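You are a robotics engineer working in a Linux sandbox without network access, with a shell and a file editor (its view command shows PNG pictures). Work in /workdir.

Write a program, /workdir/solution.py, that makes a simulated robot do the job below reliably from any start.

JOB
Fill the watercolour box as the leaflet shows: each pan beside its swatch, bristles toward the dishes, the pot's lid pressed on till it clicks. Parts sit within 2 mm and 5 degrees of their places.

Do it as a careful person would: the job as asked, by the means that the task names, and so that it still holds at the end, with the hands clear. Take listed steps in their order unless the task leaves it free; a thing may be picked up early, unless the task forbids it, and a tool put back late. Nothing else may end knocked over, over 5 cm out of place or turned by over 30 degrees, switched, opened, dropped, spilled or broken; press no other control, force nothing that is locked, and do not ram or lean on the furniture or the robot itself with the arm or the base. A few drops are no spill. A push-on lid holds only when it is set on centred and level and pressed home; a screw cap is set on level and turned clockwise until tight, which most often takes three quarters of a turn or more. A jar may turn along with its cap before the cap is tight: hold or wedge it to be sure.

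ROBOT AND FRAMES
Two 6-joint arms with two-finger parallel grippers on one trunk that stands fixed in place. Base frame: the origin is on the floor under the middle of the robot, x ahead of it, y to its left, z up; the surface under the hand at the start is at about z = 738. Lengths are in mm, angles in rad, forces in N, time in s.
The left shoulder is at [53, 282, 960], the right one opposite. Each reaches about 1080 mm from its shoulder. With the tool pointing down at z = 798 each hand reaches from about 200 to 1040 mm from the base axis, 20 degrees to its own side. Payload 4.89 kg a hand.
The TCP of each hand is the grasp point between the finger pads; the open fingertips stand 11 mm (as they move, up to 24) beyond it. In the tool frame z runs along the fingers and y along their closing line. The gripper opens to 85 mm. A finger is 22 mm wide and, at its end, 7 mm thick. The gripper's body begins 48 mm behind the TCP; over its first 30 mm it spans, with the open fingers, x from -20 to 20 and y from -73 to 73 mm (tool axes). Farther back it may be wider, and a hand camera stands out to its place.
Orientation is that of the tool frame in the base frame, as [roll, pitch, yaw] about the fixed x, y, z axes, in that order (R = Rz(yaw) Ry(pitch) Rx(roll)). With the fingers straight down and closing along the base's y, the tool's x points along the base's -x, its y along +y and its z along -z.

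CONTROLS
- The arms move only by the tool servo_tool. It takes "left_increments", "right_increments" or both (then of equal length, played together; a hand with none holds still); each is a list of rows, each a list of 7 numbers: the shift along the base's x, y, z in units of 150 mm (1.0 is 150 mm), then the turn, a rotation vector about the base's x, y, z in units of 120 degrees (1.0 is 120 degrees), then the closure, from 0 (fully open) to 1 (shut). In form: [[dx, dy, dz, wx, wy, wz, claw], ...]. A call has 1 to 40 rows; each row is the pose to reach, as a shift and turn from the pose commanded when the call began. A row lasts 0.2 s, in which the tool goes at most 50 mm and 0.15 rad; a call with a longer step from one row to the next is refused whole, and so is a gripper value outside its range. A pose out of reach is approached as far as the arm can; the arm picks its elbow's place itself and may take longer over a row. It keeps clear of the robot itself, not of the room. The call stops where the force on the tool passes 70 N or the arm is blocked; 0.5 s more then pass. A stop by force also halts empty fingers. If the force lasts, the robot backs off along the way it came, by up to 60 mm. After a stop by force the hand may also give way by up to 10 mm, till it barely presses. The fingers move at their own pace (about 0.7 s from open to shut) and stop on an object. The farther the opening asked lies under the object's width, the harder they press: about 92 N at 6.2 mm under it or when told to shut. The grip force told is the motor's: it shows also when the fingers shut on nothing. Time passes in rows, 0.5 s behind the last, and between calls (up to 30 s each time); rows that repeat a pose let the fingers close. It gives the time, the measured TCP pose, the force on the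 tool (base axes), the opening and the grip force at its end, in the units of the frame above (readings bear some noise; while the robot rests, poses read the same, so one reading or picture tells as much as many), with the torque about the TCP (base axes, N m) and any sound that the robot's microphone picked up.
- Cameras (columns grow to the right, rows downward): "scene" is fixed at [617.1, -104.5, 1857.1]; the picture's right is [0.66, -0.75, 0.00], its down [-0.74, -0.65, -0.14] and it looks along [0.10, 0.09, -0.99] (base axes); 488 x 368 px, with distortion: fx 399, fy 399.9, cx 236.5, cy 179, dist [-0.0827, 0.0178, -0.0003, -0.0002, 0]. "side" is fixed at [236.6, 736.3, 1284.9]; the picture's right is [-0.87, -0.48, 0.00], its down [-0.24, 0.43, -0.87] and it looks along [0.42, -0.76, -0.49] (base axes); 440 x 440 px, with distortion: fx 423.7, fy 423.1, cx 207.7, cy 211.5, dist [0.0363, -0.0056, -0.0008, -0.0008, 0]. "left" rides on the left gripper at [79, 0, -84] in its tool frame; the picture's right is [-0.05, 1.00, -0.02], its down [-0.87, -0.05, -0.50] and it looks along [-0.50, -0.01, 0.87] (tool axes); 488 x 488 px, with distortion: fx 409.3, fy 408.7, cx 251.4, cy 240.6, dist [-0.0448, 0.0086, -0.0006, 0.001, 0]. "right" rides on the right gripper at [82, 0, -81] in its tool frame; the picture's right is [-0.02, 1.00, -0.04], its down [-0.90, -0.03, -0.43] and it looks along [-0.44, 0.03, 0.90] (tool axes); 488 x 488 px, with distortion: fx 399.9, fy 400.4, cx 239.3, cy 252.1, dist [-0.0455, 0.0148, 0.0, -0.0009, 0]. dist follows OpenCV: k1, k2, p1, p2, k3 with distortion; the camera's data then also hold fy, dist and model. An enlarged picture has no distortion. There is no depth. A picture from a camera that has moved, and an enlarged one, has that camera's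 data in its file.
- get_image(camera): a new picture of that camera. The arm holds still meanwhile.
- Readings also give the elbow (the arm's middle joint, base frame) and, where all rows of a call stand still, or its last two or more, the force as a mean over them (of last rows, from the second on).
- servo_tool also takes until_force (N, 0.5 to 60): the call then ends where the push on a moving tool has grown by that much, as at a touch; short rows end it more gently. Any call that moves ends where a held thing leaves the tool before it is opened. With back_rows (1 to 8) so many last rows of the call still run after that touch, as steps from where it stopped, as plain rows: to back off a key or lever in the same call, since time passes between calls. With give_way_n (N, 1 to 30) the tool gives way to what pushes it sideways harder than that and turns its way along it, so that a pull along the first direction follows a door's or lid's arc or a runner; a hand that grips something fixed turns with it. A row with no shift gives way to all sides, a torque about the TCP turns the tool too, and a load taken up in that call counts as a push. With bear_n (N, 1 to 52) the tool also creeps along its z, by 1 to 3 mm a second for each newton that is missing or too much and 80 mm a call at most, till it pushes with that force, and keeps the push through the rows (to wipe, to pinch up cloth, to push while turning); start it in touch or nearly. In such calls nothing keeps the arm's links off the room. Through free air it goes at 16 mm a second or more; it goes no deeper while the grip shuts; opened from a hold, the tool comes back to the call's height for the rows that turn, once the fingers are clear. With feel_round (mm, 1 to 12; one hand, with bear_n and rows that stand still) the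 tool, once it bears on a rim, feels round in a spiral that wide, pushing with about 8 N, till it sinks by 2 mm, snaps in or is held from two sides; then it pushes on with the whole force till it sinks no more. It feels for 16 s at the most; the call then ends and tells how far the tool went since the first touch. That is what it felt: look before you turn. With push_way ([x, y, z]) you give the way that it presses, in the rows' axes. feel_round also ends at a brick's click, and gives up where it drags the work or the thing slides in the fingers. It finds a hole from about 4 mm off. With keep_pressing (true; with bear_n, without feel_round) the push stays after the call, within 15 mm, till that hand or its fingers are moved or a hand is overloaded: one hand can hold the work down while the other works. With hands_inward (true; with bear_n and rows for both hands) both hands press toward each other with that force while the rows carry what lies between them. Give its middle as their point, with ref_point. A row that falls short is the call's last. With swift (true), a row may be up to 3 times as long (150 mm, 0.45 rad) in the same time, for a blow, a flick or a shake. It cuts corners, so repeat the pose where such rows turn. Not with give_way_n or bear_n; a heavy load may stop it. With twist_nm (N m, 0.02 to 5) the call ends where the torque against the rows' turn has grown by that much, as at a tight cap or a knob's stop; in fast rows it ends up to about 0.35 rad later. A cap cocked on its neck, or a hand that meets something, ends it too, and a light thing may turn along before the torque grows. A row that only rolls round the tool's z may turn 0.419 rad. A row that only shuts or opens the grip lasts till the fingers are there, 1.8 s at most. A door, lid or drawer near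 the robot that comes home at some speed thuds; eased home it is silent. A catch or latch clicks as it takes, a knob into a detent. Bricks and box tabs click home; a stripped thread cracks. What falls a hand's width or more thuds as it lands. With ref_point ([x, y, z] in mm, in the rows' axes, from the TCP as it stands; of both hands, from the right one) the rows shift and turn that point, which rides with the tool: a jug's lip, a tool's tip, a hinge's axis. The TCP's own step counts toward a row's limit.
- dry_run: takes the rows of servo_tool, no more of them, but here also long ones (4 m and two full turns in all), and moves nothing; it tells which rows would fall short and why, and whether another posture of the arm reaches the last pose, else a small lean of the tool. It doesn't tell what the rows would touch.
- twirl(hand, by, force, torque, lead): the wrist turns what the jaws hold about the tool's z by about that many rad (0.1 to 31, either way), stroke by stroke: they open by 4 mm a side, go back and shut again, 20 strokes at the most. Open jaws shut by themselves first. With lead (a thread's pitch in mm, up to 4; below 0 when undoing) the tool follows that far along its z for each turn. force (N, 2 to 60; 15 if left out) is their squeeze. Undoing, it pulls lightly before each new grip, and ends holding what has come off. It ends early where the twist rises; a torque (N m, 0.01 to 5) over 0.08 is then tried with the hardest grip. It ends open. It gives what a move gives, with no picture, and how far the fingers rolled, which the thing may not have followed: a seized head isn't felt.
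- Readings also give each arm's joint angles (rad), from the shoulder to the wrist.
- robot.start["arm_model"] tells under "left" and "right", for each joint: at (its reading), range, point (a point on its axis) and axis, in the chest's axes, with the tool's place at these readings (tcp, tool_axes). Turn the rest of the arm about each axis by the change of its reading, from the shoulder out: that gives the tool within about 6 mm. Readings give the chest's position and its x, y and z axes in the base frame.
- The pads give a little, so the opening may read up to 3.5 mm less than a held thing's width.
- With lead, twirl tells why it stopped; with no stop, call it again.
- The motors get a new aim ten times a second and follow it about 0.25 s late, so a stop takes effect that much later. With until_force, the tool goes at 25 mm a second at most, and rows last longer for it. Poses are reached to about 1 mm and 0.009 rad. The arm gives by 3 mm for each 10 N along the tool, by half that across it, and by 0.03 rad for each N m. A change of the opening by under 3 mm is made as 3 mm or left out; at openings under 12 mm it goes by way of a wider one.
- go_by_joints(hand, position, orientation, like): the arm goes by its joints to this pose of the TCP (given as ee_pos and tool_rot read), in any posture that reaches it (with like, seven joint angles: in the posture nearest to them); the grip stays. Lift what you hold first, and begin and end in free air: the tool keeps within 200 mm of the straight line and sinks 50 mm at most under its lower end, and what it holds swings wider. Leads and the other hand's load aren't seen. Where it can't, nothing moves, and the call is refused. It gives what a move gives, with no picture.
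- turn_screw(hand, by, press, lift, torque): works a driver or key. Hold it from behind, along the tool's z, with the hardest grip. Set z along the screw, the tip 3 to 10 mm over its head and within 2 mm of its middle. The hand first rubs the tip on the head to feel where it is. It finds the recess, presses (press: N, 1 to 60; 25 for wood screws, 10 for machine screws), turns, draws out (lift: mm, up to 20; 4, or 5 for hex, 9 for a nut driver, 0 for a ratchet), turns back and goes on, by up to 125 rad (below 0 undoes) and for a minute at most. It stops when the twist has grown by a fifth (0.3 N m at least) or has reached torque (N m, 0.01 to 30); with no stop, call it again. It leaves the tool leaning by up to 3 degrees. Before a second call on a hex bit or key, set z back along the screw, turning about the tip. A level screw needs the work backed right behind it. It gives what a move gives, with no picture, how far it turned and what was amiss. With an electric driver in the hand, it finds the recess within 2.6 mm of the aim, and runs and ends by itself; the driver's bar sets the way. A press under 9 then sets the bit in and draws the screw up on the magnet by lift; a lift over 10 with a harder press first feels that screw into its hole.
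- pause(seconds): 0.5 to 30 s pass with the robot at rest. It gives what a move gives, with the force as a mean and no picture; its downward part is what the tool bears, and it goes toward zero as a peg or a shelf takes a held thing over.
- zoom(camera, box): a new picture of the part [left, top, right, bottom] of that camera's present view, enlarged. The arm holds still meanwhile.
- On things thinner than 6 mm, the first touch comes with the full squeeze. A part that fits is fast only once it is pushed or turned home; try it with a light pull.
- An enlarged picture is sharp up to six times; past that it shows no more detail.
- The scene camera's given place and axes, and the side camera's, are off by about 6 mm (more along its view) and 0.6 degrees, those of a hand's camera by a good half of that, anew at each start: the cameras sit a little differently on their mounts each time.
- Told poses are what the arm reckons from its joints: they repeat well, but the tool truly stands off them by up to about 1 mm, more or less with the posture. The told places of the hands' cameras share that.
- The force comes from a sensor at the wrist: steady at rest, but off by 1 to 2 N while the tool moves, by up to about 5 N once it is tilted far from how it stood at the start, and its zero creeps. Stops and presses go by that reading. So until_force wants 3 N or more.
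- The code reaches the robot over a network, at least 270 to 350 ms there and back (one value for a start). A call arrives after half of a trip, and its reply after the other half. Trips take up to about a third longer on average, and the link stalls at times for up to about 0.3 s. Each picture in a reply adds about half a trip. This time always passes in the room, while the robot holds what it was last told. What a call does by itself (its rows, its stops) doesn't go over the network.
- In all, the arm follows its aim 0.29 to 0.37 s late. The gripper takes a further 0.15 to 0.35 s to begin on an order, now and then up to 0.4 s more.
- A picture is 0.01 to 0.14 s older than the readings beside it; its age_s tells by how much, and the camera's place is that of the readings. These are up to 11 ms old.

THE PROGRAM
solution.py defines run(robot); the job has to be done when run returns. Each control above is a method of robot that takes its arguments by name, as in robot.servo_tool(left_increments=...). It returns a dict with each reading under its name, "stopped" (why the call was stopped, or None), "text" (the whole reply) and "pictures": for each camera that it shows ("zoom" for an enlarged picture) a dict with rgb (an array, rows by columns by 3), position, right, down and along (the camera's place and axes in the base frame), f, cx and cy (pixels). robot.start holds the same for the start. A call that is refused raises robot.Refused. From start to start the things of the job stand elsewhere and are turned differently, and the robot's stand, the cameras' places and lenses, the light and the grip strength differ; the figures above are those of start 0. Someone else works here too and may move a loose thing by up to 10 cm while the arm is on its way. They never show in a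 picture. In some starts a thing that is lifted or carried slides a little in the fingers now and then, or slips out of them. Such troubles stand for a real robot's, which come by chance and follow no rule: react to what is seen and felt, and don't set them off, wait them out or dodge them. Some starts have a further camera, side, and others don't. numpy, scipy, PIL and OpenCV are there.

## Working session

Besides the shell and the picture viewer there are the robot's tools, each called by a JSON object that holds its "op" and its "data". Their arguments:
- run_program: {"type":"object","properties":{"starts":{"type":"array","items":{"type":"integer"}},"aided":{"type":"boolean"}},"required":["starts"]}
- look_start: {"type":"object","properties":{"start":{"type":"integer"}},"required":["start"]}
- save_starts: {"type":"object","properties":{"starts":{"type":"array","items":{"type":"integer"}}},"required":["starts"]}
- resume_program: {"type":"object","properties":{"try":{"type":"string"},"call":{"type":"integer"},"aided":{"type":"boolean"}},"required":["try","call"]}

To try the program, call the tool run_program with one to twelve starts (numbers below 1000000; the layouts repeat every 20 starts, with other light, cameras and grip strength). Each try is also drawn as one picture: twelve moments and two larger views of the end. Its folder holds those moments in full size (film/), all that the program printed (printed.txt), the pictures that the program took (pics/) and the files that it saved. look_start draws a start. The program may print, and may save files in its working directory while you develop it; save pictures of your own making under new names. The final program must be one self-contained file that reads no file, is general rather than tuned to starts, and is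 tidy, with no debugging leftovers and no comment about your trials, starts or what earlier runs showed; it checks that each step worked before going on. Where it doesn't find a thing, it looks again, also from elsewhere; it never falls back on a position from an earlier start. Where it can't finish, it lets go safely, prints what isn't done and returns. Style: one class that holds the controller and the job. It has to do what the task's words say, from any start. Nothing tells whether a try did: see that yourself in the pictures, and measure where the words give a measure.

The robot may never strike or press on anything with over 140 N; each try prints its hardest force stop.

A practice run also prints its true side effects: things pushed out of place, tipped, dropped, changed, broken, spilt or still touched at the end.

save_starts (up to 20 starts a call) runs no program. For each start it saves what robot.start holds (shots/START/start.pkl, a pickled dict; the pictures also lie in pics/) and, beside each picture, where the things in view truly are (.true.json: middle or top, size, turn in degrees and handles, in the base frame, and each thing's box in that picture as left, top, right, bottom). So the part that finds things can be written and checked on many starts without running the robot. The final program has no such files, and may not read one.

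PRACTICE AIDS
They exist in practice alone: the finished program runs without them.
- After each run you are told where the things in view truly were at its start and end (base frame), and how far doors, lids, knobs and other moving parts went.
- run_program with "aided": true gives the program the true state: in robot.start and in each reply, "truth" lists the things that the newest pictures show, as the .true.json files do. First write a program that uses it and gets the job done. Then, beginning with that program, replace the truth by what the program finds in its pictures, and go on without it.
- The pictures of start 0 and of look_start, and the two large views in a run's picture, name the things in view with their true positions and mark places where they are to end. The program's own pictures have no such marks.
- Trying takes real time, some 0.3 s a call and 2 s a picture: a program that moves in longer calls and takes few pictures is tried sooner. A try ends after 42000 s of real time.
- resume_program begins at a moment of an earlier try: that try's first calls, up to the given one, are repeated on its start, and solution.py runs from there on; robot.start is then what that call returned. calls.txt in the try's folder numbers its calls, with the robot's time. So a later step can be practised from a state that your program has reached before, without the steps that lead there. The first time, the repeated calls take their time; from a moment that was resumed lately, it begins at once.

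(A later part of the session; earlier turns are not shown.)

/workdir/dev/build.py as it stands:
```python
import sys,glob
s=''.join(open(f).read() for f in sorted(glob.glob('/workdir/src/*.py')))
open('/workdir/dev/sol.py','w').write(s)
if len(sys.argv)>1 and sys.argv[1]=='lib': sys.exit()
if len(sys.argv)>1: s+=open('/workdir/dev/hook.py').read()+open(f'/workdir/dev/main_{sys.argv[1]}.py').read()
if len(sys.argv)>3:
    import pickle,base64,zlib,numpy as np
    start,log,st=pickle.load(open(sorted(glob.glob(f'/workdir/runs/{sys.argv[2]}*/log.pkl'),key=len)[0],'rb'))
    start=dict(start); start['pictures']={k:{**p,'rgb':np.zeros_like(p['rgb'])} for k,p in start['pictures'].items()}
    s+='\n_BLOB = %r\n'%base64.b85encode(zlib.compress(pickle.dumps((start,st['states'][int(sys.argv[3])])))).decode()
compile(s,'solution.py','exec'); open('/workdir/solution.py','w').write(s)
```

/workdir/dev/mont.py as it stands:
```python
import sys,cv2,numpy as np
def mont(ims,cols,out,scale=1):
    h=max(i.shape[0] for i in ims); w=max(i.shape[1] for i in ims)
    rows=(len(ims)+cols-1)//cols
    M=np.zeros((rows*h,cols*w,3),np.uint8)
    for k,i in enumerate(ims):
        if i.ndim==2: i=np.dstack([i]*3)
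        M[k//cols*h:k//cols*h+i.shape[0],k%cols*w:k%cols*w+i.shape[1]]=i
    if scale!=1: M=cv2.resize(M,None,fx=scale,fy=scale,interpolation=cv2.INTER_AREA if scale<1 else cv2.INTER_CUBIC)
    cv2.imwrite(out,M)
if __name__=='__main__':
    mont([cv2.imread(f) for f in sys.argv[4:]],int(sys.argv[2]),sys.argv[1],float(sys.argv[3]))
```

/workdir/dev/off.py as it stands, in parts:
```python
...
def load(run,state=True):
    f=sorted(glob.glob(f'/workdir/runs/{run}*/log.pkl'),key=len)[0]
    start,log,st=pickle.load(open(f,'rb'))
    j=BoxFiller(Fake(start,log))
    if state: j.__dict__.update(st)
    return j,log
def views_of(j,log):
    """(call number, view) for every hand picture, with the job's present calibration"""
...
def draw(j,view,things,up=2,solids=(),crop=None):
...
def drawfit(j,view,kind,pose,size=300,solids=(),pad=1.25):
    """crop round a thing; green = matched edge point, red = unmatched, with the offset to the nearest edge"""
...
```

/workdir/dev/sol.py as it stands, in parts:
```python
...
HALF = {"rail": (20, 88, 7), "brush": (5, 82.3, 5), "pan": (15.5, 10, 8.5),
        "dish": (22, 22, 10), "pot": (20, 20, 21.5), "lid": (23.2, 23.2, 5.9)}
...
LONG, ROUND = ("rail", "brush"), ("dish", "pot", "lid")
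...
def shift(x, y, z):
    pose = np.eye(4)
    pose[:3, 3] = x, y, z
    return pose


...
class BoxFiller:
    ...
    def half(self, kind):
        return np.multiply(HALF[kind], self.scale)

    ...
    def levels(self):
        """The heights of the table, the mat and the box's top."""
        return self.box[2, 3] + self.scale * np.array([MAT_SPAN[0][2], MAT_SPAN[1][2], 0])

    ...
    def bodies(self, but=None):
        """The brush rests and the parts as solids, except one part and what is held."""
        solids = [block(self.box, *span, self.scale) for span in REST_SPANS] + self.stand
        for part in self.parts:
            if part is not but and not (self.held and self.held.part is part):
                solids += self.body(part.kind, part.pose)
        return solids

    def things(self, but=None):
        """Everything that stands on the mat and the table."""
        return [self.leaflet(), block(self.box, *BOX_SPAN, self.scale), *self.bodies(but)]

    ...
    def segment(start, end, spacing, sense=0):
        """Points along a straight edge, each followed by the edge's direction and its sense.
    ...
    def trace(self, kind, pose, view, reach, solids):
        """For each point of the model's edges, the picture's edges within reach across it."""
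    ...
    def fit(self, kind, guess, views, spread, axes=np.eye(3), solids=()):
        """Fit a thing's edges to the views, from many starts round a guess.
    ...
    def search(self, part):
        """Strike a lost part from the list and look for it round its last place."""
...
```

```bash
cd /workdir && sed -n 1,366p src/c_see.py
```

```text
    # ------------------------------------------------------------------ pictures

    @staticmethod
    def tints(rgb):
        """Two masks: where a picture is about as white as anything near, and where it is blue."""
        red, green, blue = channels = np.float32(rgb).transpose(2, 0, 1)
        pale = 1.5 * channels.min(0) - 0.5 * channels.max(0)
        palest = ndimage.maximum_filter(ndimage.gaussian_filter(pale, 2), 121)
        return np.dstack([ndimage.maximum_filter(pale, 3) > 0.6 * palest,
                          blue > 1.25 * np.maximum(red, green) + 5])

    def make_view(self, picture, hand=None):
        told = shift(*picture["position"])
        told[:3, :3] = np.transpose([picture["right"], picture["down"], picture["along"]])
        smooth = cv2.GaussianBlur(np.float32(picture["rgb"]), (0, 0), 1, sigmaY=2)
        grain = np.median(norm(np.gradient(smooth, axis=1), axis=2))
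        view = SimpleNamespace(
            rgb=np.asarray(picture["rgb"]), hand=hand, told=told, pose=told, fingers=[],
            focal=np.array([picture["f"], picture.get("fy", picture["f"])]),
            centre=np.array([picture["cx"], picture["cy"]]) - 0.5,
            dist=picture.get("dist", np.zeros(5)), faint=max(1.2, 2.5 * grain),
            tints=self.tints(picture["rgb"]))
        if hand:
            view.pose = shift(*self.arm_error[hand]) @ told @ self.mount_error[hand]
            view.mount = inv(self.tool(hand)) @ shift(*self.arm_error[hand]) @ told
            solids = self.fingers(self.reading[hand + "_width"])
            solids.append(block(np.eye(4), (-20, -73, -78), (22, 73, -44)))
            view.fingers = [(self.tool(hand) @ pose, half + 0.7) for pose, half in solids]
        return view

    @staticmethod
    def project(view, points):
        """The pixels at which points appear."""
        local = (points - view.pose[:3, 3]) @ view.pose[:3, :3]
        depth = np.maximum(local[..., 2], 1)
        x, y = np.clip(local[..., 0] / depth, -1.1, 1.1), np.clip(local[..., 1] / depth, -1.1, 1.1)
        k1, k2, p1, p2, k3 = view.dist
        r = x * x + y * y
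        gain = 1 + r * (k1 + r * (k2 + r * k3))
        bent = (x * gain + 2 * p1 * x * y + p2 * (r + 2 * x * x),
                y * gain + 2 * p2 * x * y + p1 * (r + 2 * y * y))
        return np.stack(bent, axis=-1) * view.focal + view.centre

    def shows(self, view, points, solids=()):
        """Which points are in the picture and not covered by the fingers or the solids."""
        pixels = self.project(view, points)
        inside = ((pixels > 4) & (pixels < np.array(view.rgb.shape[1::-1]) - 5)).all(1)
        inside[inside] = ~self.hidden(view.pose[:3, 3], points[inside], [*view.fingers, *solids])
        return inside

    @staticmethod
    def sample(image, pixels):
        return cv2.remap(np.float32(image), np.float32(pixels), None, cv2.INTER_LINEAR,
                         borderMode=cv2.BORDER_REPLICATE)

    def colour(self, view, points, solids=()):
        """The median colour at the points, or None if most of them are out of sight."""
        seen = self.shows(view, points, solids)
        if seen.mean() < 0.4:
            return None
        return np.median(self.sample(view.rgb, self.project(view, points[seen])[None])[0], axis=0)

    def snap(self, hand, points=None):
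        """A picture from the hand's camera, enlarged on the points if there are any."""
        if points is None:
            return self.make_view(self.robot.get_image(camera=hand)["pictures"][hand], hand)
        lens = self.lens[hand]
        lens.pose = self.tool(hand) @ self.mount[hand] @ self.mount_error[hand]
        limit = np.array(lens.rgb.shape[1::-1])
        pixels = np.clip(self.project(lens, points), 0, limit)
        size = int(np.clip(np.ptp(pixels, axis=0).max(), limit.min() / 4, limit.min()))
        corner = np.clip((pixels.min(0) + pixels.max(0) - size) / 2, 0, limit - size).astype(int)
        reply = self.robot.zoom(camera=hand, box=[*corner.tolist(), *(corner + size).tolist()])
        return self.make_view(reply["pictures"]["zoom"], hand)

    def vantage(self, hand, point, distance, yaw=0.0, lean=0.0, sway=0.0):
        """A free tool pose from which the camera sees the point, or None.

        The fingers lean away from the arm's base (further where the reach asks for it) and
        sway to the side."""
        out = unit(self.outward(hand, point))
        sight = unit(self.mount[hand][:3, 2] + [0.15, 0, 0])
        target = self.mount[hand][:3, 3] + distance * sight
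        solids, obstacles = self.gripper(hand, WIDE) + self.load(hand), self.obstacles()
        for tilt in np.arange(lean, 42 * DEG, 6 * DEG):
            tipped = turn(*(np.cross(out, [0, 0, 1]) * tilt + out * sway))
            pose = shift(*point) @ tipped @ turn(0, 0, yaw) @ DOWN @ shift(*-target)
            if self.posture(hand, pose, 0.3) is not None and self.gap(solids, obstacles, pose) > 15:
                return pose
        return None

    def look(self, hand, point, distance, yaw=0.0, lean=0.0, sway=0.0, frame=None):
        """Go and take a picture of a point; returns a list with that view, or an empty one."""
        pose = self.vantage(hand, point, distance, yaw, lean, sway)
        if pose is None:
            return []
        self.make_room(hand)
        if not self.load(hand):
            self.opening[hand] = WIDE
        self.travel(hand, pose)
        view = self.snap(hand, frame)
        view.fingers += self.load(hand, self.tool(hand))
        return [view]

    # ------------------------------------------------------------------ edge models

    @staticmethod
    def segment(start, end, spacing, sense=0):
        """Points along a straight edge, each followed by the edge's direction and its sense.

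        The sense is 1 if the edge is brighter on its left, -1 if on its right, else 0."""
        start, run = np.array(start, float), np.subtract(end, start)
        count = max(2, int(norm(run) / spacing))
        shares = (np.arange(count)[:, None] + 1) / (count + 1)
        return np.hstack([start + shares * run, np.tile([*unit(run), sense], (count, 1))])

    def rectangle(self, middle, half_x, half_y, spacing, sense=0):
        corners = np.add(middle, [(half_x, half_y, 0), (-half_x, half_y, 0),
                                  (-half_x, -half_y, 0), (half_x, -half_y, 0)])
        return [self.segment(corners[i - 1], corners[i], spacing, sense) for i in range(4)]

    def cuboid(self, low, high, eye, spacing):
        """The edges of a cuboid that border on a face turned to the eye."""
        bounds, edges = np.array([low, high], float), []
        facing = np.array([eye < bounds[0], eye > bounds[1]])
        for axis, i, j in product(range(3), (0, 1), (0, 1)):
            if facing[i, axis - 1] or facing[j, axis - 2]:
                ends = bounds.copy()
                ends[:, axis - 1], ends[:, axis - 2] = bounds[i, axis - 1], bounds[j, axis - 2]
                edges.append(self.segment(*ends, spacing))
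        return edges

    def box_edges(self):
        edges = self.rectangle((0, -40, -0.3), 84.8, 140, 10)
        for x in (SWATCH_X, -SWATCH_X):
            edges += self.rectangle((x, 0, LABEL_HEIGHT), 6, 84, 8, 1)
            for y in CELLS:
                edges += self.rectangle((x, y, LABEL_HEIGHT), 4.7, 10.4, 3, -1)
        return edges

    def pan_edges(self, eye):
        """The walls, the paint that stands a little over the rim, and the chamfered foot."""
        edges = self.cuboid((-15.5, -10, -5.7), (15.5, 10, 7.5), eye, 2)
        for paint, foot in zip(self.rectangle((0, 0, 7.5), 14.25, 8.75, 2, -1),
                               self.rectangle((0, 0, -8.3), 14.2, 8.7, 2)):
            aside, above = unit(eye) @ np.cross(paint[0, 3:6], [0, 0, 1]), unit(eye)[2]
            if above > 0.25:
                edges.append(paint + [0, 0, 0.7 * (aside < 0), 0, 0, 0, 0])
            if aside - 0.5 * above > 0.55:
                edges.append(foot)
        return edges

    def rail_edges(self, eye):
        edges = self.cuboid((-19.9, -88, -6), (19.9, 88, 6.9), eye, 6)
        for y in CELLS if eye[2] > 7 else ():
            edges += self.rectangle((0, y, 6.9), 16.1, 10.6, 5)
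        return edges

    @staticmethod
    def brush_edges(eye):
        """Both flanks, the two ends of the ferrule and the butt; the bristles point to -y."""
        stations = [-82.3, -74, -66, -60, -42, -39, -29, 69, 80.5, 82.3]
        radii = [0.2, 2.4, 3.55, 2.55, 3.2, 3.8, 4.75, 4.8, 3.2, 1.5]
        front = unit(eye * [1, 0, 1])
        side, along = np.cross(front, [0, 1, 0]), np.array([0, 1.0, 0])
        y = np.arange(-78, 80, 3.0)[:, None]
        radius = np.interp(y, stations, radii)
        slope = np.interp(y + 0.5, stations, radii) - np.interp(y - 0.5, stations, radii)
        edges = [np.hstack([y * along + way * radius * side, unit(along + way * slope * side)])
                 for way in (1, -1)]
        arc = np.linspace(-0.7, 0.7, 10)[:, None]
        butt = -2.2 if eye[1] > 82 else 2.2
        for y, radius in ((-60.1, 3.0), (-40.1, 3.85), (82, butt)):
            edges.append(np.hstack([y * along + radius * (np.cos(arc) * front + np.sin(arc) * side),
                                    np.cos(arc) * side - np.sin(arc) * front]))
        return [np.pad(edge, ((0, 0), (0, 1))) for edge in edges]

    def round_edges(self, kind, eye):
        radius, _, height = HALF[kind]
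        arc = np.linspace(0, 2 * np.pi, 56, endpoint=False)
        ring = np.stack([np.cos(arc), np.sin(arc), arc, -np.sin(arc), np.cos(arc), arc, arc], 1)
        front = ring[:, :2] @ eye[:2] > radius
        foot = {"dish": 1.4, "pot": 0.8, "lid": 0.3}[kind] - height
        mouth = -height if kind == "lid" else height

        def circle(size, z, sense=0):
            return ring * [size, size, 0, 1, 1, 0, 0] + [0, 0, z, 0, 0, 0, sense]

        edges = [circle(radius, z)[front | (eye[2] / z > 1)] for z in (height - 0.1, foot)]
        if eye[2] / mouth > 1:
            edges.append(circle(radius - (3.15 if kind == "dish" else 2.1), mouth, -np.sign(mouth)))
        if norm(eye[:2]) > 2 * radius:
            for way in (1, -1):
                angle = np.arctan2(eye[1], eye[0]) + way * np.arccos(radius / norm(eye[:2]))
                x, y = radius * np.cos(angle), radius * np.sin(angle)
                edges.append(self.segment((x, y, foot), (x, y, height), 3))
        return edges

    def edges(self, kind, pose, eye):
        """Points, directions and senses of the edges that a thing at this pose shows to the eye."""
        local = apply(inv(pose), eye) / self.scale
        if kind == "box":
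            edges = self.box_edges()
        elif kind == "stand":
            edges = [edge for span in REST_SPANS for edge in self.cuboid(*span, local, 2.5)]
        elif kind in ROUND:
            edges = self.round_edges(kind, local)
        else:
            edges = {"pan": self.pan_edges, "rail": self.rail_edges,
                     "brush": self.brush_edges}[kind](local)
        edges = np.vstack(edges)
        points, ways = apply(pose, edges[:, :3] * self.scale), edges[:, 3:6] @ pose[:3, :3].T
        across = norm(np.cross(ways, unit(points - eye)), axis=1) > 0.3
        return points[across], ways[across], edges[across, 6]

    # ------------------------------------------------------------------ fitting

    def trace(self, kind, pose, view, reach, solids):
        """For each point of the model's edges, the picture's edges within reach across it."""
        eye = view.pose[:3, 3]
        points, ways, senses = self.edges(kind, pose, eye)
        seen = self.shows(view, points, solids)
        if seen.sum() < 12:
            return None
        points, ways, senses = points[seen], ways[seen], senses[seen]
        pixels = self.project(view, points)
        along = unit(self.project(view, points + 0.1 * ways) - pixels)
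        across = along[:, ::-1] * [1, -1]
        normals = unit(np.cross(ways, points - eye))
        gain = ((self.project(view, points + 0.1 * normals) - pixels) * across).sum(1) / 0.1
        count = int(reach * np.median(np.abs(gain))) + 5
        steps = np.arange(-count, count + 1)
        beside = np.linspace(-1, 1, 5) * np.clip(np.median(np.abs(gain)), 2, 5)
        grid = (pixels[:, None, None] + beside[:, None, None] * along[:, None, None]
                + steps[:, None] * across[:, None, None])
        patch = self.sample(view.rgb, grid.reshape(-1, len(steps), 2)).reshape(*grid.shape[:3], 3)
        change = ndimage.gaussian_filter1d(patch.mean(1), 0.8, axis=1, order=1)
        slope = norm(change, axis=2)
        drift = np.tensordot(patch, beside / (beside @ beside), (1, 0))
        drift = norm(ndimage.gaussian_filter1d(drift, 0.8, axis=1), axis=2)
        before, after = np.roll(slope, 1, 1), np.roll(slope, -1, 1)
        crest = ((slope > before) & (slope >= after) & (slope > 2.2 * drift)
                 & (slope > 0.22 * ndimage.maximum_filter1d(slope, 9, axis=1)))
        crest &= change.sum(2) * (gain * senses)[:, None] >= 0
        crest[:, [0, -1]] = False
        strength = crest * slope ** 3 / (slope ** 3 + view.faint ** 3)
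        found = steps + crest * 0.5 * (after - before) / np.maximum(2 * slope - before - after, 1e-6)
        best = np.argsort(-strength * (1 - 0.3 * np.abs(steps) / count), axis=1)[:, :5]
        found, strength = np.take_along_axis(found, best, 1), np.take_along_axis(strength, best, 1)
        return SimpleNamespace(
            points=points, normals=normals, offsets=found / gain[:, None], strength=strength,
            pixels=pixels, across=across, gain=gain,
            blur=np.hypot(0.35 if kind == "brush" else 0.25, 0.55 / gain))

    def fit(self, kind, guess, views, spread, axes=np.eye(3), solids=()):
        """Fit a thing's edges to the views, from many starts round a guess.

        The spread tells how far off the guess may be, along and about the axes. The result has
        the pose, the share of the edges that were found and the evidence that they add up to."""
        basis = np.kron(np.eye(2), axes) * spread
        pose, total, matched = guess, np.zeros(6), np.zeros(1)
        size = max(HALF.get(kind, [120]))
        extent = max(spread[:3]) + 0.5 * size * max(spread[3:])
        for share, starts in ((1, 40), (0.35, 24), (0, 1)):
            reach = 1.6 * share * extent + 0.8
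            traces = [self.trace(kind, pose, view, reach, solids) for view in views]
            traces = [trace for trace in traces if trace]
            if not traces:
                return SimpleNamespace(kind=kind, pose=guess, paint=None, count=0, support=0.0,
                                       evidence=-np.inf)
            points, normals, offsets, strength, blur = (
                np.concatenate([getattr(trace, name) for trace in traces]).astype(np.float32)
                for name in ("points", "normals", "offsets", "strength", "blur"))
            rates = np.hstack([normals, np.cross(points - pose[:3, 3], normals)]) @ basis
            squares = (rates[:, :, None] * rates[:, None]).reshape(-1, 36)
            steps = self.random.normal(0, 0.55 * share, (starts, 6))
            steps[:2] = 0
            widths = reach * np.resize([0.08, 0.3, 0.18], starts)[:, None]
            for fade in (1, 1, 0.7, 0.5, 0.35, 0.2, 0.1, 0, 0):
                width = np.float32(np.maximum(blur, fade * widths))
                moved = np.float32(steps @ rates.T)
                misses = offsets.T[:, None] - moved
                votes = strength.T[:, None] * np.exp(-np.minimum(0.5 * (misses / width) ** 2, 15))
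                matched = votes.max(0)
                wanted = moved + (votes ** 2 * misses).sum(0) / ((votes ** 2).sum(0) + 1e-20)
                weights = matched / (2 * width) ** 2
                steps = np.linalg.solve((weights @ squares).reshape(-1, 6, 6) + np.eye(6),
                                        ((weights * wanted) @ rates - total)[..., None])[..., 0]
            best = np.argmax(matched.sum(1) - 2 * ((total + steps) ** 2).sum(1))
            pose, total, matched = nudged(pose, basis @ steps[best]), total + steps[best], matched[best]
        return SimpleNamespace(kind=kind, pose=pose, paint=None, count=len(matched),
                               support=float(matched.mean()), evidence=float((matched - 0.35).sum()))

    def top_view(self, view, height, cell):
        """The picture laid on a level plane: points, their colours and which are in sight."""
        def plane(xs, ys):
            return np.stack(np.broadcast_arrays(xs[:, None], ys[None], height), axis=-1)

        rough = plane(np.arange(250, 1080, 8.0), np.arange(-720, 720, 8.0))
        solids = [] if self.mat is None else [self.leaflet()]
        seen = self.shows(view, rough.reshape(-1, 3), solids).reshape(rough.shape[:2])
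        seen &= unit(view.pose[:3, 3] - rough)[..., 2] > 0.55
        bounds = rough[seen] if seen.any() else rough[0, :1]
        low, high = bounds.min(0) - 8, bounds.max(0) + 8
        grid = plane(np.arange(low[0], high[0], cell), np.arange(low[1], high[1], cell))
        fineness = cell * view.focal[0] / (view.pose[2, 3] - height)
        smooth = cv2.GaussianBlur(np.float32(view.rgb), (0, 0), 0.4 * fineness)
        flat = cv2.GaussianBlur(self.sample(smooth, self.project(view, grid)), (0, 0), 0.7)
        return grid, flat, self.sample(seen, (grid[..., 1::-1] - rough[0, 0, 1::-1]) / 8) > 0.9

    @staticmethod
    def correlate(field, spots, ways, yaws):
        """Where a field of edges holds an outline: (score, index, yaw).

        Places and ways are complex numbers, and so are edges, with twice their angle. The
        score is that of the lengthwise or of the crosswise edges, whichever is less."""
        shape = [fft.next_fast_len(int(n + np.abs(spots).max()) + 2) for n in field.shape]
        spectrum, lengthwise = fft.fft2(field, shape), np.abs(ways.real) > 0.7
        scores, angles = np.zeros(field.shape), np.zeros(field.shape)

        def turned(yaw):
            at = spots * np.exp(1j * yaw)
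            return np.array([at.real, at.imag]), -np.conj(ways * np.exp(1j * yaw)) ** 2

        for yaw in yaws:
            (places, edges), stencil = turned(yaw), np.zeros(shape, np.complex64)
            np.add.at(stencil, tuple(np.rint(-places).astype(int)), edges / len(edges))
            score = fft.ifft2(spectrum * fft.fft2(stencil)).real[:len(field), :field.shape[1]]
            angles[score > scores] = yaw
            scores = np.maximum(scores, score)
        for index in zip(*np.nonzero((scores == ndimage.maximum_filter(scores, 7)) & (scores > 0.2))):
            places, edges = turned(angles[index])
            match = (edges * ndimage.map_coordinates(field, (places.T + index).T, order=1)).real
            yield min(match[lengthwise].mean(), match[~lengthwise].mean()), index, angles[index]

    def spot(self, kind, resting, view, cell):
        """Where the view shows an outline of a thing that rests so: (score, pose), best first."""
        points, ways, senses = self.edges(kind, resting, resting[:3, 3] + [0, 0, 1000])
        grid, flat, seen = self.top_view(view, np.median(points[:, 2]), cell)
        field = ((np.gradient(flat, axis=0) + 1j * np.gradient(flat, axis=1)) ** 2).sum(2)
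        field *= seen / (ndimage.maximum_filter(np.abs(field), 5) + view.faint ** 2)
        field = ndimage.gaussian_filter(np.complex64(field), 0.7)
        spots, ways = points @ [1, 1j, 0] / cell, ways @ [1, 1j, 0]
        span = 2 * np.pi if kind == "box" else 0.01 if kind in ROUND and resting[2, 2] > 0.9 else np.pi
        yaws = np.arange(0, span, 2.2 / np.abs(spots).max())
        outlines = [slice(None)] if kind == "box" else senses == np.unique(senses)[:, None]
        hits = [(score, shift(*grid[index][:2], 0) @ turn(0, 0, yaw) @ resting) for outline in outlines
                for score, index, yaw in self.correlate(field, spots[outline], ways[outline], yaws)]
        return sorted(hits, key=lambda hit: -hit[0])

    def spot_brushes(self, height, view):
        """Where the view shows a blue-green streak like a brush's handle: (score, pose)."""
        grid, flat, seen = self.top_view(view, height, 1.25)
        tint = np.log((flat[..., 1] + flat[..., 2] + 20) / (2 * flat[..., 0] + 20))
        tint = ndimage.gaussian_filter(ndimage.white_tophat(tint, 15) * seen, 2)
        crest = np.uint8(tint > np.maximum(0.1, 0.85 * ndimage.maximum_filter(tint, 5)))
        length, hits = HANDLE_LENGTH * self.scale, []
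        lines = cv2.HoughLinesP(crest, 1, DEG / 2, 40, minLineLength=length / 2, maxLineGap=10)
        for line in [] if lines is None else lines.reshape(-1, 4):
            ends = grid[line[1::2], line[::2]]
            way = ends[1] - ends[0]
            pose = shift(*ends.mean(0)) @ turn(0, 0, np.arctan2(-way[0], way[1]))
            hits.append((1 - 4 * abs(norm(way) / length - 1),
                         pose @ shift(0, length / 2 - self.half("brush")[1], 0)))
        return hits
```

```bash
cd /workdir && python - <<'EOF'
import glob,re,numpy as np
for f in sorted(glob.glob('runs/017*/trace.txt')):
    kind=None;pend=None;h=None
    for l in open(f):
        m=re.search(r' pick (left|right) (\w+)',l)
        if m: kind=m.group(2)+' '+m.group(1)[0]
        m=re.search(r"move \w+ \{'until_force': 8\} (\w+) left \[(.*?)\]",l)
        if m and pend and h is None: h=round(-float(m.group(2).split()[2])-4.5,1)
        m=re.search(r'track_box box (\d+) sup ([\d.]+) n (\d+) moved \[(.*?)\]',l)
        if not m: continue
        v=np.array(m.group(4).split(),float)
        if m.group(1)=='1' and int(m.group(3))<45 and pend is None: pend=(kind,m.group(2),m.group(3),v[:2]);h=None
        elif m.group(1)!='1' and pend:
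            print(f[14:-10],*pend,'h',h,'next',v[:2]); pend=None
EOF
cd dev && python - <<'EOF'
from off import *
ims=[]
for run,c in (('017_start100',543),('017_start107',510),('017_start110',528)):
    j,log=load(run); st=j.states; k=max(s for s in st if 0<s<=c); j.__dict__.update(st[k])
    v=[v for v in views_of(j,log) if v.call==c][0]
    ims.append(cv2.resize(draw(j,v,[('box',j.box)],solids=j.bodies()),(600,600),interpolation=cv2.INTER_AREA))
cv2.imwrite('../v/a.png',np.hstack(ims))
EOF
```

```text
100 pan r 0.87 28 [-1.3  1. ] h 6.6 next [-0.6  1. ]
100 pan r 0.91 32 [ 0.2 -0.6] h 0.1 next [ 0.1 -0.5]
100 dish r 0.93 32 [0.7 0. ] h -0.6 next [ 0.7 -0.1]
100 pot l 0.86 33 [0.5 0.7] h 4.2 next [1.2 0.8]
105 pan r 0.92 34 [-0.3  0.2] h 0.0 next [0.1 0.1]
105 dish r 0.99 21 [-0.3 -0.3] h -0.5 next [-0.4 -0.3]
105 dish r 0.96 24 [0.3 0.4] h -0.1 next [0.1 0.3]
105 pot l 0.83 18 [-0.2 -0. ] h -0.7 next [ 0.3 -0.4]
105 lid r 0.91 34 [-0.1 -0. ] h 0.2 next [-0.1 -0.2]
106 pan r 0.95 33 [-0.4 -0.3] h -0.2 next [-0.3 -0.2]
106 pan r 0.95 34 [-0.4  0. ] h -0.3 next [-0.5  0.2]
106 dish r 0.97 24 [-0.2  0.1] h -0.4 next [-0.2 -0.2]
106 dish r 0.89 44 [-0.1  0.1] h -0.3 next [0.1 0.1]
106 pot l 0.96 26 [ 0.4 -0.4] h -0.5 next [ 0.5 -0.3]
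106 lid r 0.94 42 [-0.1  0.2] h 0.0 next [-0.  0.]
107 pan r 0.93 39 [-0.5  0.3] h 0.1 next [-0.3  0.5]
107 pan r 0.92 36 [ 0.2 -0.2] h -0.4 next [ 0.1 -0.1]
107 dish r 0.96 33 [0.3 0.2] h 2.1 next [0.5 0.4]
107 pot l 0.94 38 [0.  0.2] h -0.6 next [0.2 0.5]
108 pan r 0.82 40 [-0.2 -0.5] h 0.0 next [-0.1 -0.2]
108 dish r 0.98 15 [-0.2  0.1] h 0.1 next [0.2 0.1]
108 dish r 0.95 31 [-0.   0.1] h 0.2 next [-0.1  0.2]
108 lid r 0.86 32 [-0.2 -0. ] h -0.8 next [ 0.2 -0. ]
110 pan r 0.85 41 [-0.4  0.3] h -0.1 next [-0.2  0.4]
110 pan r 0.91 32 [0.4 0.1] h 0.1 next [ 0.5 -0. ]
110 pan r 0.95 31 [ 0.  -0.1] h -0.1 next [ 0.1 -0.1]
110 dish r 0.97 16 [0.2 0.1] h -0.2 next [ 0.2 -0.1]
110 dish r 0.93 17 [-0.4  0.1] h 0.2 next [-0.3  0.1]
110 pot l 0.92 37 [ 0.3 -0. ] h 4.3 next [0.4 0.1]
110 lid r 0.95 25 [-0.1  0. ] h 0.5 next [-0.  -0.3]
112 pan r 0.95 42 [ 0.2 -0.2] h -0.2 next [ 0. -0.]
112 dish r 0.93 30 [-0.  -0.1] h 0.1 next [0.1 0. ]
112 pot r 0.79 38 [ 0.1 -0.1] h -0.4 next [ 0.2 -0.1]
113 pan r 0.93 40 [-0.3 -0.1] h -0.4 next [-0.3 -0. ]
113 pan r 0.95 44 [-0.   0.3] h -0.6 next [0.1 0. ]
113 pan r 0.92 36 [ 0.  -0.1] h -0.2 next [ 0.2 -0.1]
113 dish r 0.93 40 [-0.1 -0. ] h -0.4 next [-0.1 -0.1]
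117 pan r 0.81 42 [0.4 0.6] h 0.1 next [0.3 0.5]
117 pan r 0.92 35 [-0.2 -0. ] h 0.2 next [-0.2  0.1]
117 dish r 0.97 32 [-0.4 -0.2] h -0.3 next [-0.4 -0.3]
117 pot l 0.95 27 [0.3 0. ] h 1.6 next [ 0.6 -0.2]
117 lid l 0.90 40 [-0.3  0.2] h 3.3 next [-0.1  0. ]
118 pan r 0.92 36 [-0.4 -0.2] h 0.2 next [-0.1 -0.1]
118 dish r 0.99 23 [-0.2 -0.1] h -0.1 next [-0.1 -0.1]
118 dish r 0.95 37 [0.1 0.1] h 0.1 next [ 0.1 -0. ]
118 pot l 0.96 25 [-0.2  0.3] h -0.9 next [-0.  -0.1]
118 lid l 0.92 35 [0.  0.3] h -0.7 next [-0.1  0. ]
119 pan r 0.91 44 [ 0.1 -0. ] h 0.5 next [0.3 0. ]
119 dish r 0.82 39 [-0.3  0.1] h 0.0 next [-0.2  0. ]
119 dish r 0.86 41 [0.2 0.1] h 0.3 next [0.1 0.1]
119 pot l 0.89 32 [0.1 0.1] h -0.9 next [-0.2 -0.1]
119 lid r 0.85 41 [-0.1  0. ] h -0.2 next [ 0.1 -0.1]
34 pan r 0.96 34 [-0.1 -0. ] h 0.1 next [0.2 0. ]
34 dish r 0.99 20 [ 0.2 -0. ] h -0.5 next [-0.3  0. ]
34 dish r 0.96 18 [ 0.4 -0.3] h -0.2 next [ 0.5 -0.1]
34 pot r 0.96 23 [0.1 0.1] h 1.6 next [0.5 0.3]
34 lid r 0.88 21 [-0.1 -0.2] h -0.1 next [-0.2 -0.3]
```

View /workdir/v/a.png

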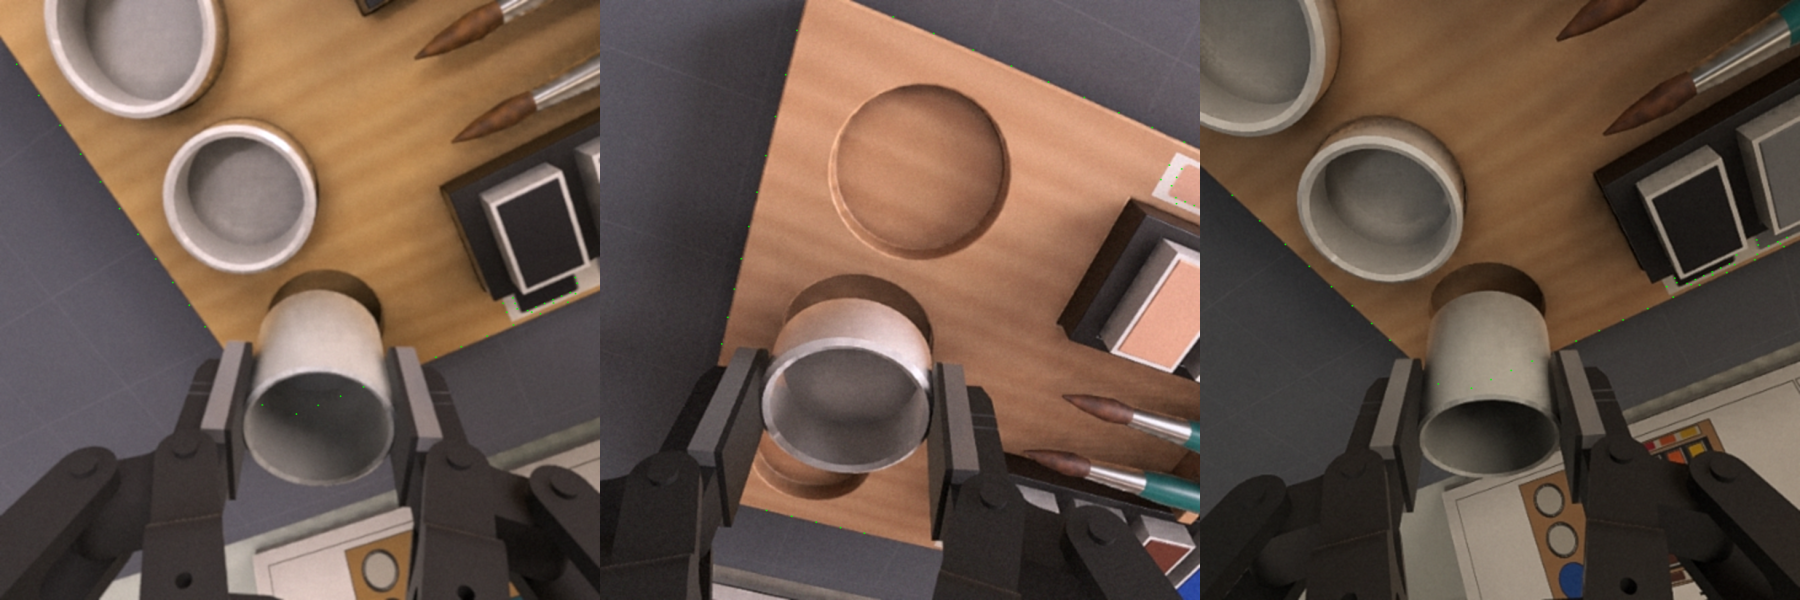

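```bash
cd /workdir/dev && cat > rm.py <<'EOF'
"""residuals of the round parts' edge groups"""
from off import *
import re
from multiprocessing import Pool
def one(run):
    j,log=load(run); st=j.states; V=views_of(j,log); L=open(f'../runs/{run}/trace.txt').read().split('\n'); out=[]
    for i,l in enumerate(L):
        m=re.search(r'#(\d+) .* pick (left|right) (pot|dish|lid) ',l)
        if not m: continue
        c,kind=int(m.group(1)),m.group(3); k=max(s for s in st if 0<s<c); j.__dict__.update(st[k])
        p=np.array(re.search(r'\[(.*?)\]',[x for x in L[:i] if 'inspect True' in x][-1]).group(1).split(),float)
        if abs(p[3])+abs(p[4])>4: continue
        cp=int([x for x in L[i:] if 'fit pick' in x][0].split()[0][1:])
        vs=[v for v in V if k<v.call<=cp]
        lev=min(j.levels()[:2],key=lambda z:abs(z+j.half(kind)[2]-p[2]))
        out.append((run,kind,j.scale,shift(*p[:3]),lev,vs,j.things(but=min(j.parts,key=lambda q:norm(q.pose[:3,3]-p[:3])))))
    return out
if __name__=='__main__':
    runs=[f.split('/')[-1] for f in sorted(glob.glob('../runs/017*'))]
    with Pool(6) as P: R=sum(P.map(one,runs),[])
    pickle.dump(R,open('/tmp/round.pkl','wb'))
    for kind in ROUND: print(kind,np.array([(r[3][2,3]-r[4])/r[2]-HALF[kind][2] for r in R if r[1]==kind]).round(1))
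EOF
nproc; time python rm.py
```

```text
2
dish [-0.4 -0.4 -0.1  0.1 -0.3 -0.3 -0.3 -0.3 -0.3 -0.4 -0.2  0.2 -0.1 -0.1 -0.1 -0.3  0.1 -0.1  0.1  0.   0.  -0.2  0.2 -0.1 -0.1]
pot [-0.6 -1.  -1.1 -0.8 -0.7 -0.9 -1.5 -1.5 -1.1 -1.3]
lid [-1.  -0.5 -0.6 -1.2 -0.3 -0.6 -0.6  0.2 -0.7 -0.2 -0.6]
real	1m0.857s
user	1m49.378s
sys	0m8.989s
```

```bash
cd /workdir/dev && cat > rm2.py <<'EOF'
from off import *
R=pickle.load(open('/tmp/round.pkl','rb')); j,_=load('017_start105'); kind=sys.argv[1]
R=[r for r in R if r[1]==kind][:11]
P={'pot':dict(r=20,top=42.9,rf=20,foot=0.8,ri=17.9,zi=43,rs=20),'lid':dict(r=23.2,top=11.7,rf=23.2,foot=0.3,rs=23.2),'dish':dict(r=22,top=19.9,rf=22,foot=1.4,ri=18.85,zi=20,rs=22)}[kind]
def round_edges(kind,eye):
    h=HALF[kind][2]; arc=np.linspace(0,2*np.pi,56,endpoint=False)
    ring=np.stack([np.cos(arc),np.sin(arc),arc,-np.sin(arc),np.cos(arc),arc,arc],1); front=ring[:,:2]@eye[:2]>P['r']
    circle=lambda s,z,sense=0: ring*[s,s,0,1,1,0,0]+[0,0,z-h,0,0,0,sense]
    e=[circle(P['r'],P['top']),circle(P['rf'],P['foot'])[front]]
    if 'ri' in P: e.append(circle(P['ri'],P['zi'],-1))
    if norm(eye[:2])>2*P['r']:
        for way in (1,-1):
            a=np.arctan2(eye[1],eye[0])+way*np.arccos(P['rs']/norm(eye[:2])); x,y=P['rs']*np.cos(a),P['rs']*np.sin(a)
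            e.append(j.segment((x,y,1-h),(x,y,h-1),3))
    return e
j.round_edges=round_edges
poses=[shift(*r[3][:2,3],r[4]+HALF[kind][2]*r[2]) for r in R]
def refit():
    S=[]
    for i,r in enumerate(R):
        j.scale=r[2]; g=shift(*poses[i][:2,3],r[4]+HALF[kind][2]*r[2]); f=j.fit(kind,g,r[5][:2],[1,1,0.03,.001,.001,0],solids=r[6]); poses[i]=f.pose; S.append(f.support)
    return np.array(S)
def score():
    s=[]
    for p,r in zip(poses,R):
        j.scale=r[2]
        for v in r[5][:2]:
            t=j.trace(kind,p,v,1,r[6]); s.append((t.strength*np.exp(-.5*(t.offsets/t.blur[:,None])**2)).max(1).mean())
    return np.mean(s)
print(refit())
moves=[{k:1} for k in P]+([{'top':1,'zi':1}] if 'zi' in P else [])+[{'r':1,'rf':1,'rs':1},{'rf':1,'foot':1.5}]
for step in (1,.5,.5,.25,.12):
    for m in moves[::-1]:
        base=dict(P); best=[]
        for d in (-2,-1,0,1,2):
            P.update({k:base[k]+d*step*w for k,w in m.items()}); best.append((score(),dict(P)))
        P.update(max(best,key=lambda b:b[0])[1])
    print({k:round(v,2) for k,v in P.items()},refit().mean().round(3))
print(refit())
EOF
(python rm2.py pot > /tmp/a.txt &) ; python rm2.py lid; sleep 3; cat /tmp/a.txt; python rm2.py dish
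```

```text
[0.71 0.78 0.74 0.68 0.84 0.77 0.77 0.81 0.82 0.82 0.8 ]
{'r': 23.2, 'top': 10.7, 'rf': 23.2, 'foot': 0.3, 'rs': 23.2} 0.834
{'r': 23.2, 'top': 10.7, 'rf': 23.2, 'foot': 0.3, 'rs': 23.2} 0.834
{'r': 23.2, 'top': 10.7, 'rf': 23.2, 'foot': 0.3, 'rs': 23.2} 0.834
{'r': 23.2, 'top': 10.95, 'rf': 23.2, 'foot': 0.05, 'rs': 22.95} 0.858
{'r': 23.2, 'top': 10.95, 'rf': 22.96, 'foot': -0.55, 'rs': 22.95} 0.872
[0.89 0.88 0.84 0.89 0.89 0.89 0.88 0.73 0.93 0.83 0.92]
[0.79 0.79 0.85 0.87 0.87 0.82 0.83 0.87 0.86 0.84 0.82]
{'r': 22, 'top': 19.9, 'rf': 22, 'foot': 2.4, 'ri': 18.85, 'zi': 20, 'rs': 22} 0.869
{'r': 22.0, 'top': 19.9, 'rf': 22.0, 'foot': 2.4, 'ri': 18.85, 'zi': 20.0, 'rs': 22.0} 0.868
{'r': 22.0, 'top': 19.9, 'rf': 22.0, 'foot': 2.4, 'ri': 18.85, 'zi': 20.0, 'rs': 22.0} 0.868
{'r': 22.0, 'top': 19.65, 'rf': 22.0, 'foot': 2.4, 'ri': 18.85, 'zi': 19.75, 'rs': 21.75} 0.889
{'r': 22.0, 'top': 19.65, 'rf': 22.0, 'foot': 2.28, 'ri': 18.85, 'zi': 19.75, 'rs': 21.87} 0.89
[0.86 0.87 0.91 0.88 0.93 0.87 0.9  0.92 0.9  0.88 0.88]
```

```bash
cat /tmp/a.txt; cd /workdir/dev && python - <<'EOF'
from off import *
R=pickle.load(open('/tmp/round.pkl','rb')); j,_=load('017_start105'); ims=[]
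for r in [r for r in R if r[1]=='pot'][:2]+[r for r in R if r[1]=='lid'][:1]:
    j.scale=r[2]
    for v in r[5][::2]: ims.append(drawfit(j,v,r[1],r[3],400))
cv2.imwrite('../v/a.png',np.vstack([np.hstack(ims[::2]),np.hstack(ims[1::2])]))
EOF
```

```text
[0.58 0.59 0.53 0.58 0.61 0.69 0.54 0.52 0.54 0.56]
{'r': 18, 'top': 41.9, 'rf': 19, 'foot': 0.3, 'ri': 17.9, 'zi': 43, 'rs': 20} 0.707
{'r': 18.0, 'top': 41.9, 'rf': 19.5, 'foot': 1.05, 'ri': 17.9, 'zi': 42.0, 'rs': 20.0} 0.856
{'r': 18.0, 'top': 41.9, 'rf': 19.5, 'foot': 1.05, 'ri': 17.9, 'zi': 42.0, 'rs': 20.0} 0.856
{'r': 17.75, 'top': 41.9, 'rf': 19.75, 'foot': 1.68, 'ri': 17.9, 'zi': 42.0, 'rs': 20.0} 0.871
{'r': 17.87, 'top': 42.02, 'rf': 19.87, 'foot': 2.09, 'ri': 17.9, 'zi': 41.88, 'rs': 20.0} 0.888
[0.77 0.93 0.89 0.92 0.88 0.97 0.82 0.81 0.93 0.95]
```

View /workdir/v/a.png

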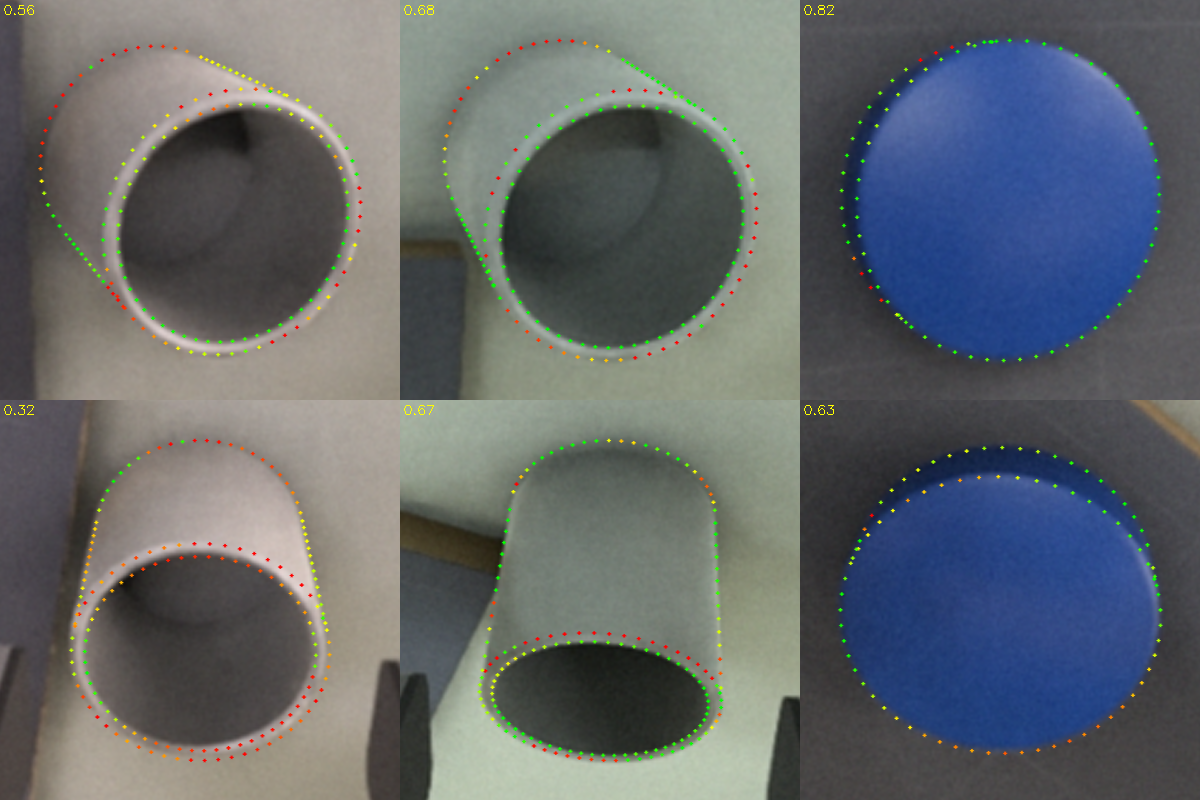

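```bash
cd /workdir/dev && sed -i "s/'pot':dict(r=20,top=42.9,rf=20,foot=0.8,ri=17.9,zi=43,rs=20)/'pot':dict(r=19.8,top=41.5,rf=20,foot=2.2,ri=17.9,zi=41.9,rs=20)/; s/for step in (1,.5,.5,.25,.12)/for step in (.25,.2,.1)/" rm2.py && python rm2.py pot; sed -n 1,137p ../src/d_box.py
```

```text
[0.61 0.74 0.77 0.74 0.73 0.79 0.69 0.72 0.8  0.83]
{'r': 20.05, 'top': 42.0, 'rf': 20.0, 'foot': 2.45, 'ri': 17.9, 'zi': 41.9, 'rs': 20.0} 0.785
{'r': 20.05, 'top': 41.8, 'rf': 20.0, 'foot': 2.65, 'ri': 17.9, 'zi': 41.9, 'rs': 20.0} 0.79
{'r': 20.05, 'top': 41.8, 'rf': 20.0, 'foot': 2.65, 'ri': 17.9, 'zi': 41.9, 'rs': 20.0} 0.79
[0.67 0.8  0.82 0.76 0.77 0.9  0.75 0.74 0.82 0.87]
    # ------------------------------------------------------------------ the box

    def likeliest_box(self, pose, views):
        """The best fit of the box among the poses in which its rows of swatches look the same."""
        guesses = [pose @ shift(0, cells * PITCH * self.scale, 0) @ turn(0, 0, yaw)
                   for cells in (0, 1, -1) for yaw in (0, np.pi)]
        return strongest(self.fit("box", guess, views, [1, 1, 0.2, 0, 0, 0.003]) for guess in guesses)

    def box_in(self, view, guess):
        """The box as one uncalibrated view shows it near a guess or anywhere else, or None."""
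        guesses = [guess] + [pose for rise in (0, -7, 7, -14, 14) for _, pose
                             in self.spot("box", shift(0, 0, guess[2, 3] + rise), view, 2.5)[:1]]
        found = strongest(self.fit("box", pose, [view], ROUGH) for pose in guesses)
        found = self.likeliest_box(found.pose, [view])
        return found.pose if found.support > 0.45 and found.evidence > 40 else None

    def find_box(self):
        """Find the box roughly: where it was, where the scene camera has it or along the table."""
        guesses = [] if self.box is None else [self.box]
        height = self.box[2, 3] if guesses else TABLE_GUESS + 27
        scene = self.make_view(self.robot.get_image(camera="scene")["pictures"]["scene"])
        guesses += [pose for _, pose in self.spot("box", shift(0, 0, height), scene, 4.0)[:1]]
        guesses += [shift(x, y, height) for x in (700, 560) for y in (0, 200, -200)]
        for guess in guesses:
            hand = self.held.hand if self.held else "left" if guess[1, 3] > -100 else "right"
            point = np.minimum(guess[:3, 3], [820, np.inf, np.inf])
            for view in self.look(hand, point, 320, lean=10 * DEG):
                pose = self.box_in(view, guess)
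                if pose is not None:
                    return levelled(pose)
        raise RuntimeError("the box was not found")

    def tour(self, hand):
        """Pictures of the box from many sides."""
        views = []
        for yaw, lean, sway, distance in ((0, 8, 0, 300), (0, 28, 0, 210), (-50, 0, 22, 230),
                                          (-100, 20, 0, 270), (-90, -12, -12, 200),
                                          (0, -18, 0, 220), (50, 0, -22, 230),
                                          (100, 20, 0, 270), (90, -12, 12, 200)):
            views += self.look(hand, self.box[:3, 3], distance, yaw * DEG, lean * DEG, sway * DEG)
        return views

    def swatch_points(self, view, pose):
        """Points on the swatches' edges, the pixels that show them and the way across each."""
        trace = self.trace("box", pose, view, 1.0, [])
        votes = trace.strength * np.exp(-0.5 * (trace.offsets / trace.blur[:, None]) ** 2)
        offsets = trace.offsets[np.arange(len(votes)), votes.argmax(1)]
        model = apply(inv(pose), trace.points) / self.scale
        good = (votes.max(1) > 0.3) & (model[:, 2] > 0)
        pixels = trace.pixels + (offsets * trace.gain)[:, None] * trace.across
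        return view, model[good], pixels[good], (trace.across / trace.gain[:, None])[good]

    def calibrate(self):
        """Measure the box's pose and scale, the cameras' mounts and the arms' disagreement."""
        def misses(values):
            self.box = shift(*values[:3]) @ turn(0, 0, values[3])
            self.scale = values[4]
            for hand, error in zip(SIDE, values[8:].reshape(2, 6)):
                self.arm_error[hand] = SIDE[hand] * values[5:8]
                self.mount_error[hand] = nudged(np.eye(4), error)
            for view in views:
                view.pose = shift(*self.arm_error[view.hand]) @ view.told @ self.mount_error[view.hand]
            rows = [0.3 * values[5:8], values[8:] * np.tile(np.repeat([0.05, 30], 3), 2)]
            for view, model, pixels, across in shots:
                seen = self.project(view, apply(self.box, model * self.scale))
                rows.append(((seen - pixels) * across).sum(1))
            return np.concatenate(rows)

        self.box = self.mat = self.find_box()
        views = self.tour("left") + self.tour("right")
        values = np.r_[self.box[:3, 3], heading(self.box), self.scale, np.zeros(15)]
        for spread in (ROUGH, (1, 1, 1, 0.003, 0.003, 0.005)):
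            fits = [self.fit("box", self.box, [view], spread) for view in views]
            shots = [self.swatch_points(view, found.pose) for view, found in zip(views, fits)
                     if found.support > 0.5]
            if min(sum(shot[0].hand == hand for shot in shots) for hand in SIDE) < 5:
                raise RuntimeError("the cameras saw too little of the box")
            values = least_squares(misses, values, x_scale="jac", loss="soft_l1", f_scale=0.3).x
            scatter = np.std(misses(values))
        if scatter > 0.5:
            raise RuntimeError("the views of the box disagree")
        self.move_box(self.likeliest_box(self.box, views).pose)
        print(f"box at {self.box[:3, 3].round(1)}, turned {heading(self.box) / DEG:.2f} deg, "
              f"scale {self.scale:.4f}, scatter {scatter:.2f} mm")
        for hand, mount in self.mount.items():
            steps = [between(mount, view.mount) for view in views if view.hand == hand]
            self.mount[hand] = nudged(mount, np.mean(steps, axis=0))
        self.mat = self.box
        return views

    def move_box(self, pose):
        """Take the box, with what lies in it, to stand at another place on the mat."""
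        pose = placed(levelled(pose), np.r_[pose[:2, 3], self.box[2, 3]])
        for part in self.parts:
            if self.in_box(part.pose):
                part.pose = pose @ inv(self.box) @ part.pose
        self.box = pose

    def track_box(self, views):
        """Follow the loose box in views that show enough of it; look for it if it is gone."""
        found = self.fit("box", self.box, views, [1.5, 1.5, 0.5, 0, 0, 0.006], solids=self.bodies())
        if found.count >= 45 and found.support > 0.36:
            self.move_box(found.pose)
        elif found.count >= 45:
            self.move_box(self.find_box())
            raise RuntimeError("the box had to be looked for again")

    def swatch_colour(self, x, y, views):
        """A swatch's colour as a share of the white beside it."""
        inner = [(x + dx, y + dy, 0) for dx in (-2, 0, 2) for dy in (-6, -2, 2, 6)]
        white = [(x + dx, y - 14 * np.sign(y), 0) for dx in (-3, -1, 1, 3)]
        pairs = [[self.colour(view, apply(self.box, np.multiply(points, self.scale)))
                  for points in (inner, white)] for view in views]
        return np.median([one / (two + 1) for one, two in pairs
                          if one is not None and two is not None], axis=0)

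    def lay_out(self, views):
        """List the seats in the leaflet's order; in a row, the cell beside a brush rest is first."""
        def add(name, kind, x, y, rim, base=None, colour=None):
            place = np.multiply((x, y, rim - SINK[kind] + HALF[kind][2]), self.scale)
            self.seats[name] = SimpleNamespace(name=name, kind=kind, place=place, colour=colour,
                                               base=self.seats.get(base), part=None, turns=0)

        rows = (("far", 1), ("near", -1))
        for row, way in rows:
            add(f"{row} rail", "rail", way * RAIL_X, 0, 0)
        for row, way in rows:
            add(f"{row} brush", "brush", way * BRUSH_X, 0, REST_HEIGHT)
        for (row, way), cell in product(rows, (3, 0, 1, 2, 4, 5)):
            add(f"{row} pan {cell + 1}", "pan", way * RAIL_X, CELLS[cell],
                2 * HALF["rail"][2] - SINK["rail"], f"{row} rail",
                self.swatch_colour(way * SWATCH_X, CELLS[cell], views))
        add("middle dish", "dish", 0, WELL_Y, 0)
        add("near dish", "dish", -WELL_X, WELL_Y, 0)
        add("pot", "pot", WELL_X, WELL_Y, 0)
        add("lid", "lid", WELL_X, WELL_Y, 2 * HALF["pot"][2] - SINK["pot"], "pot")
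```

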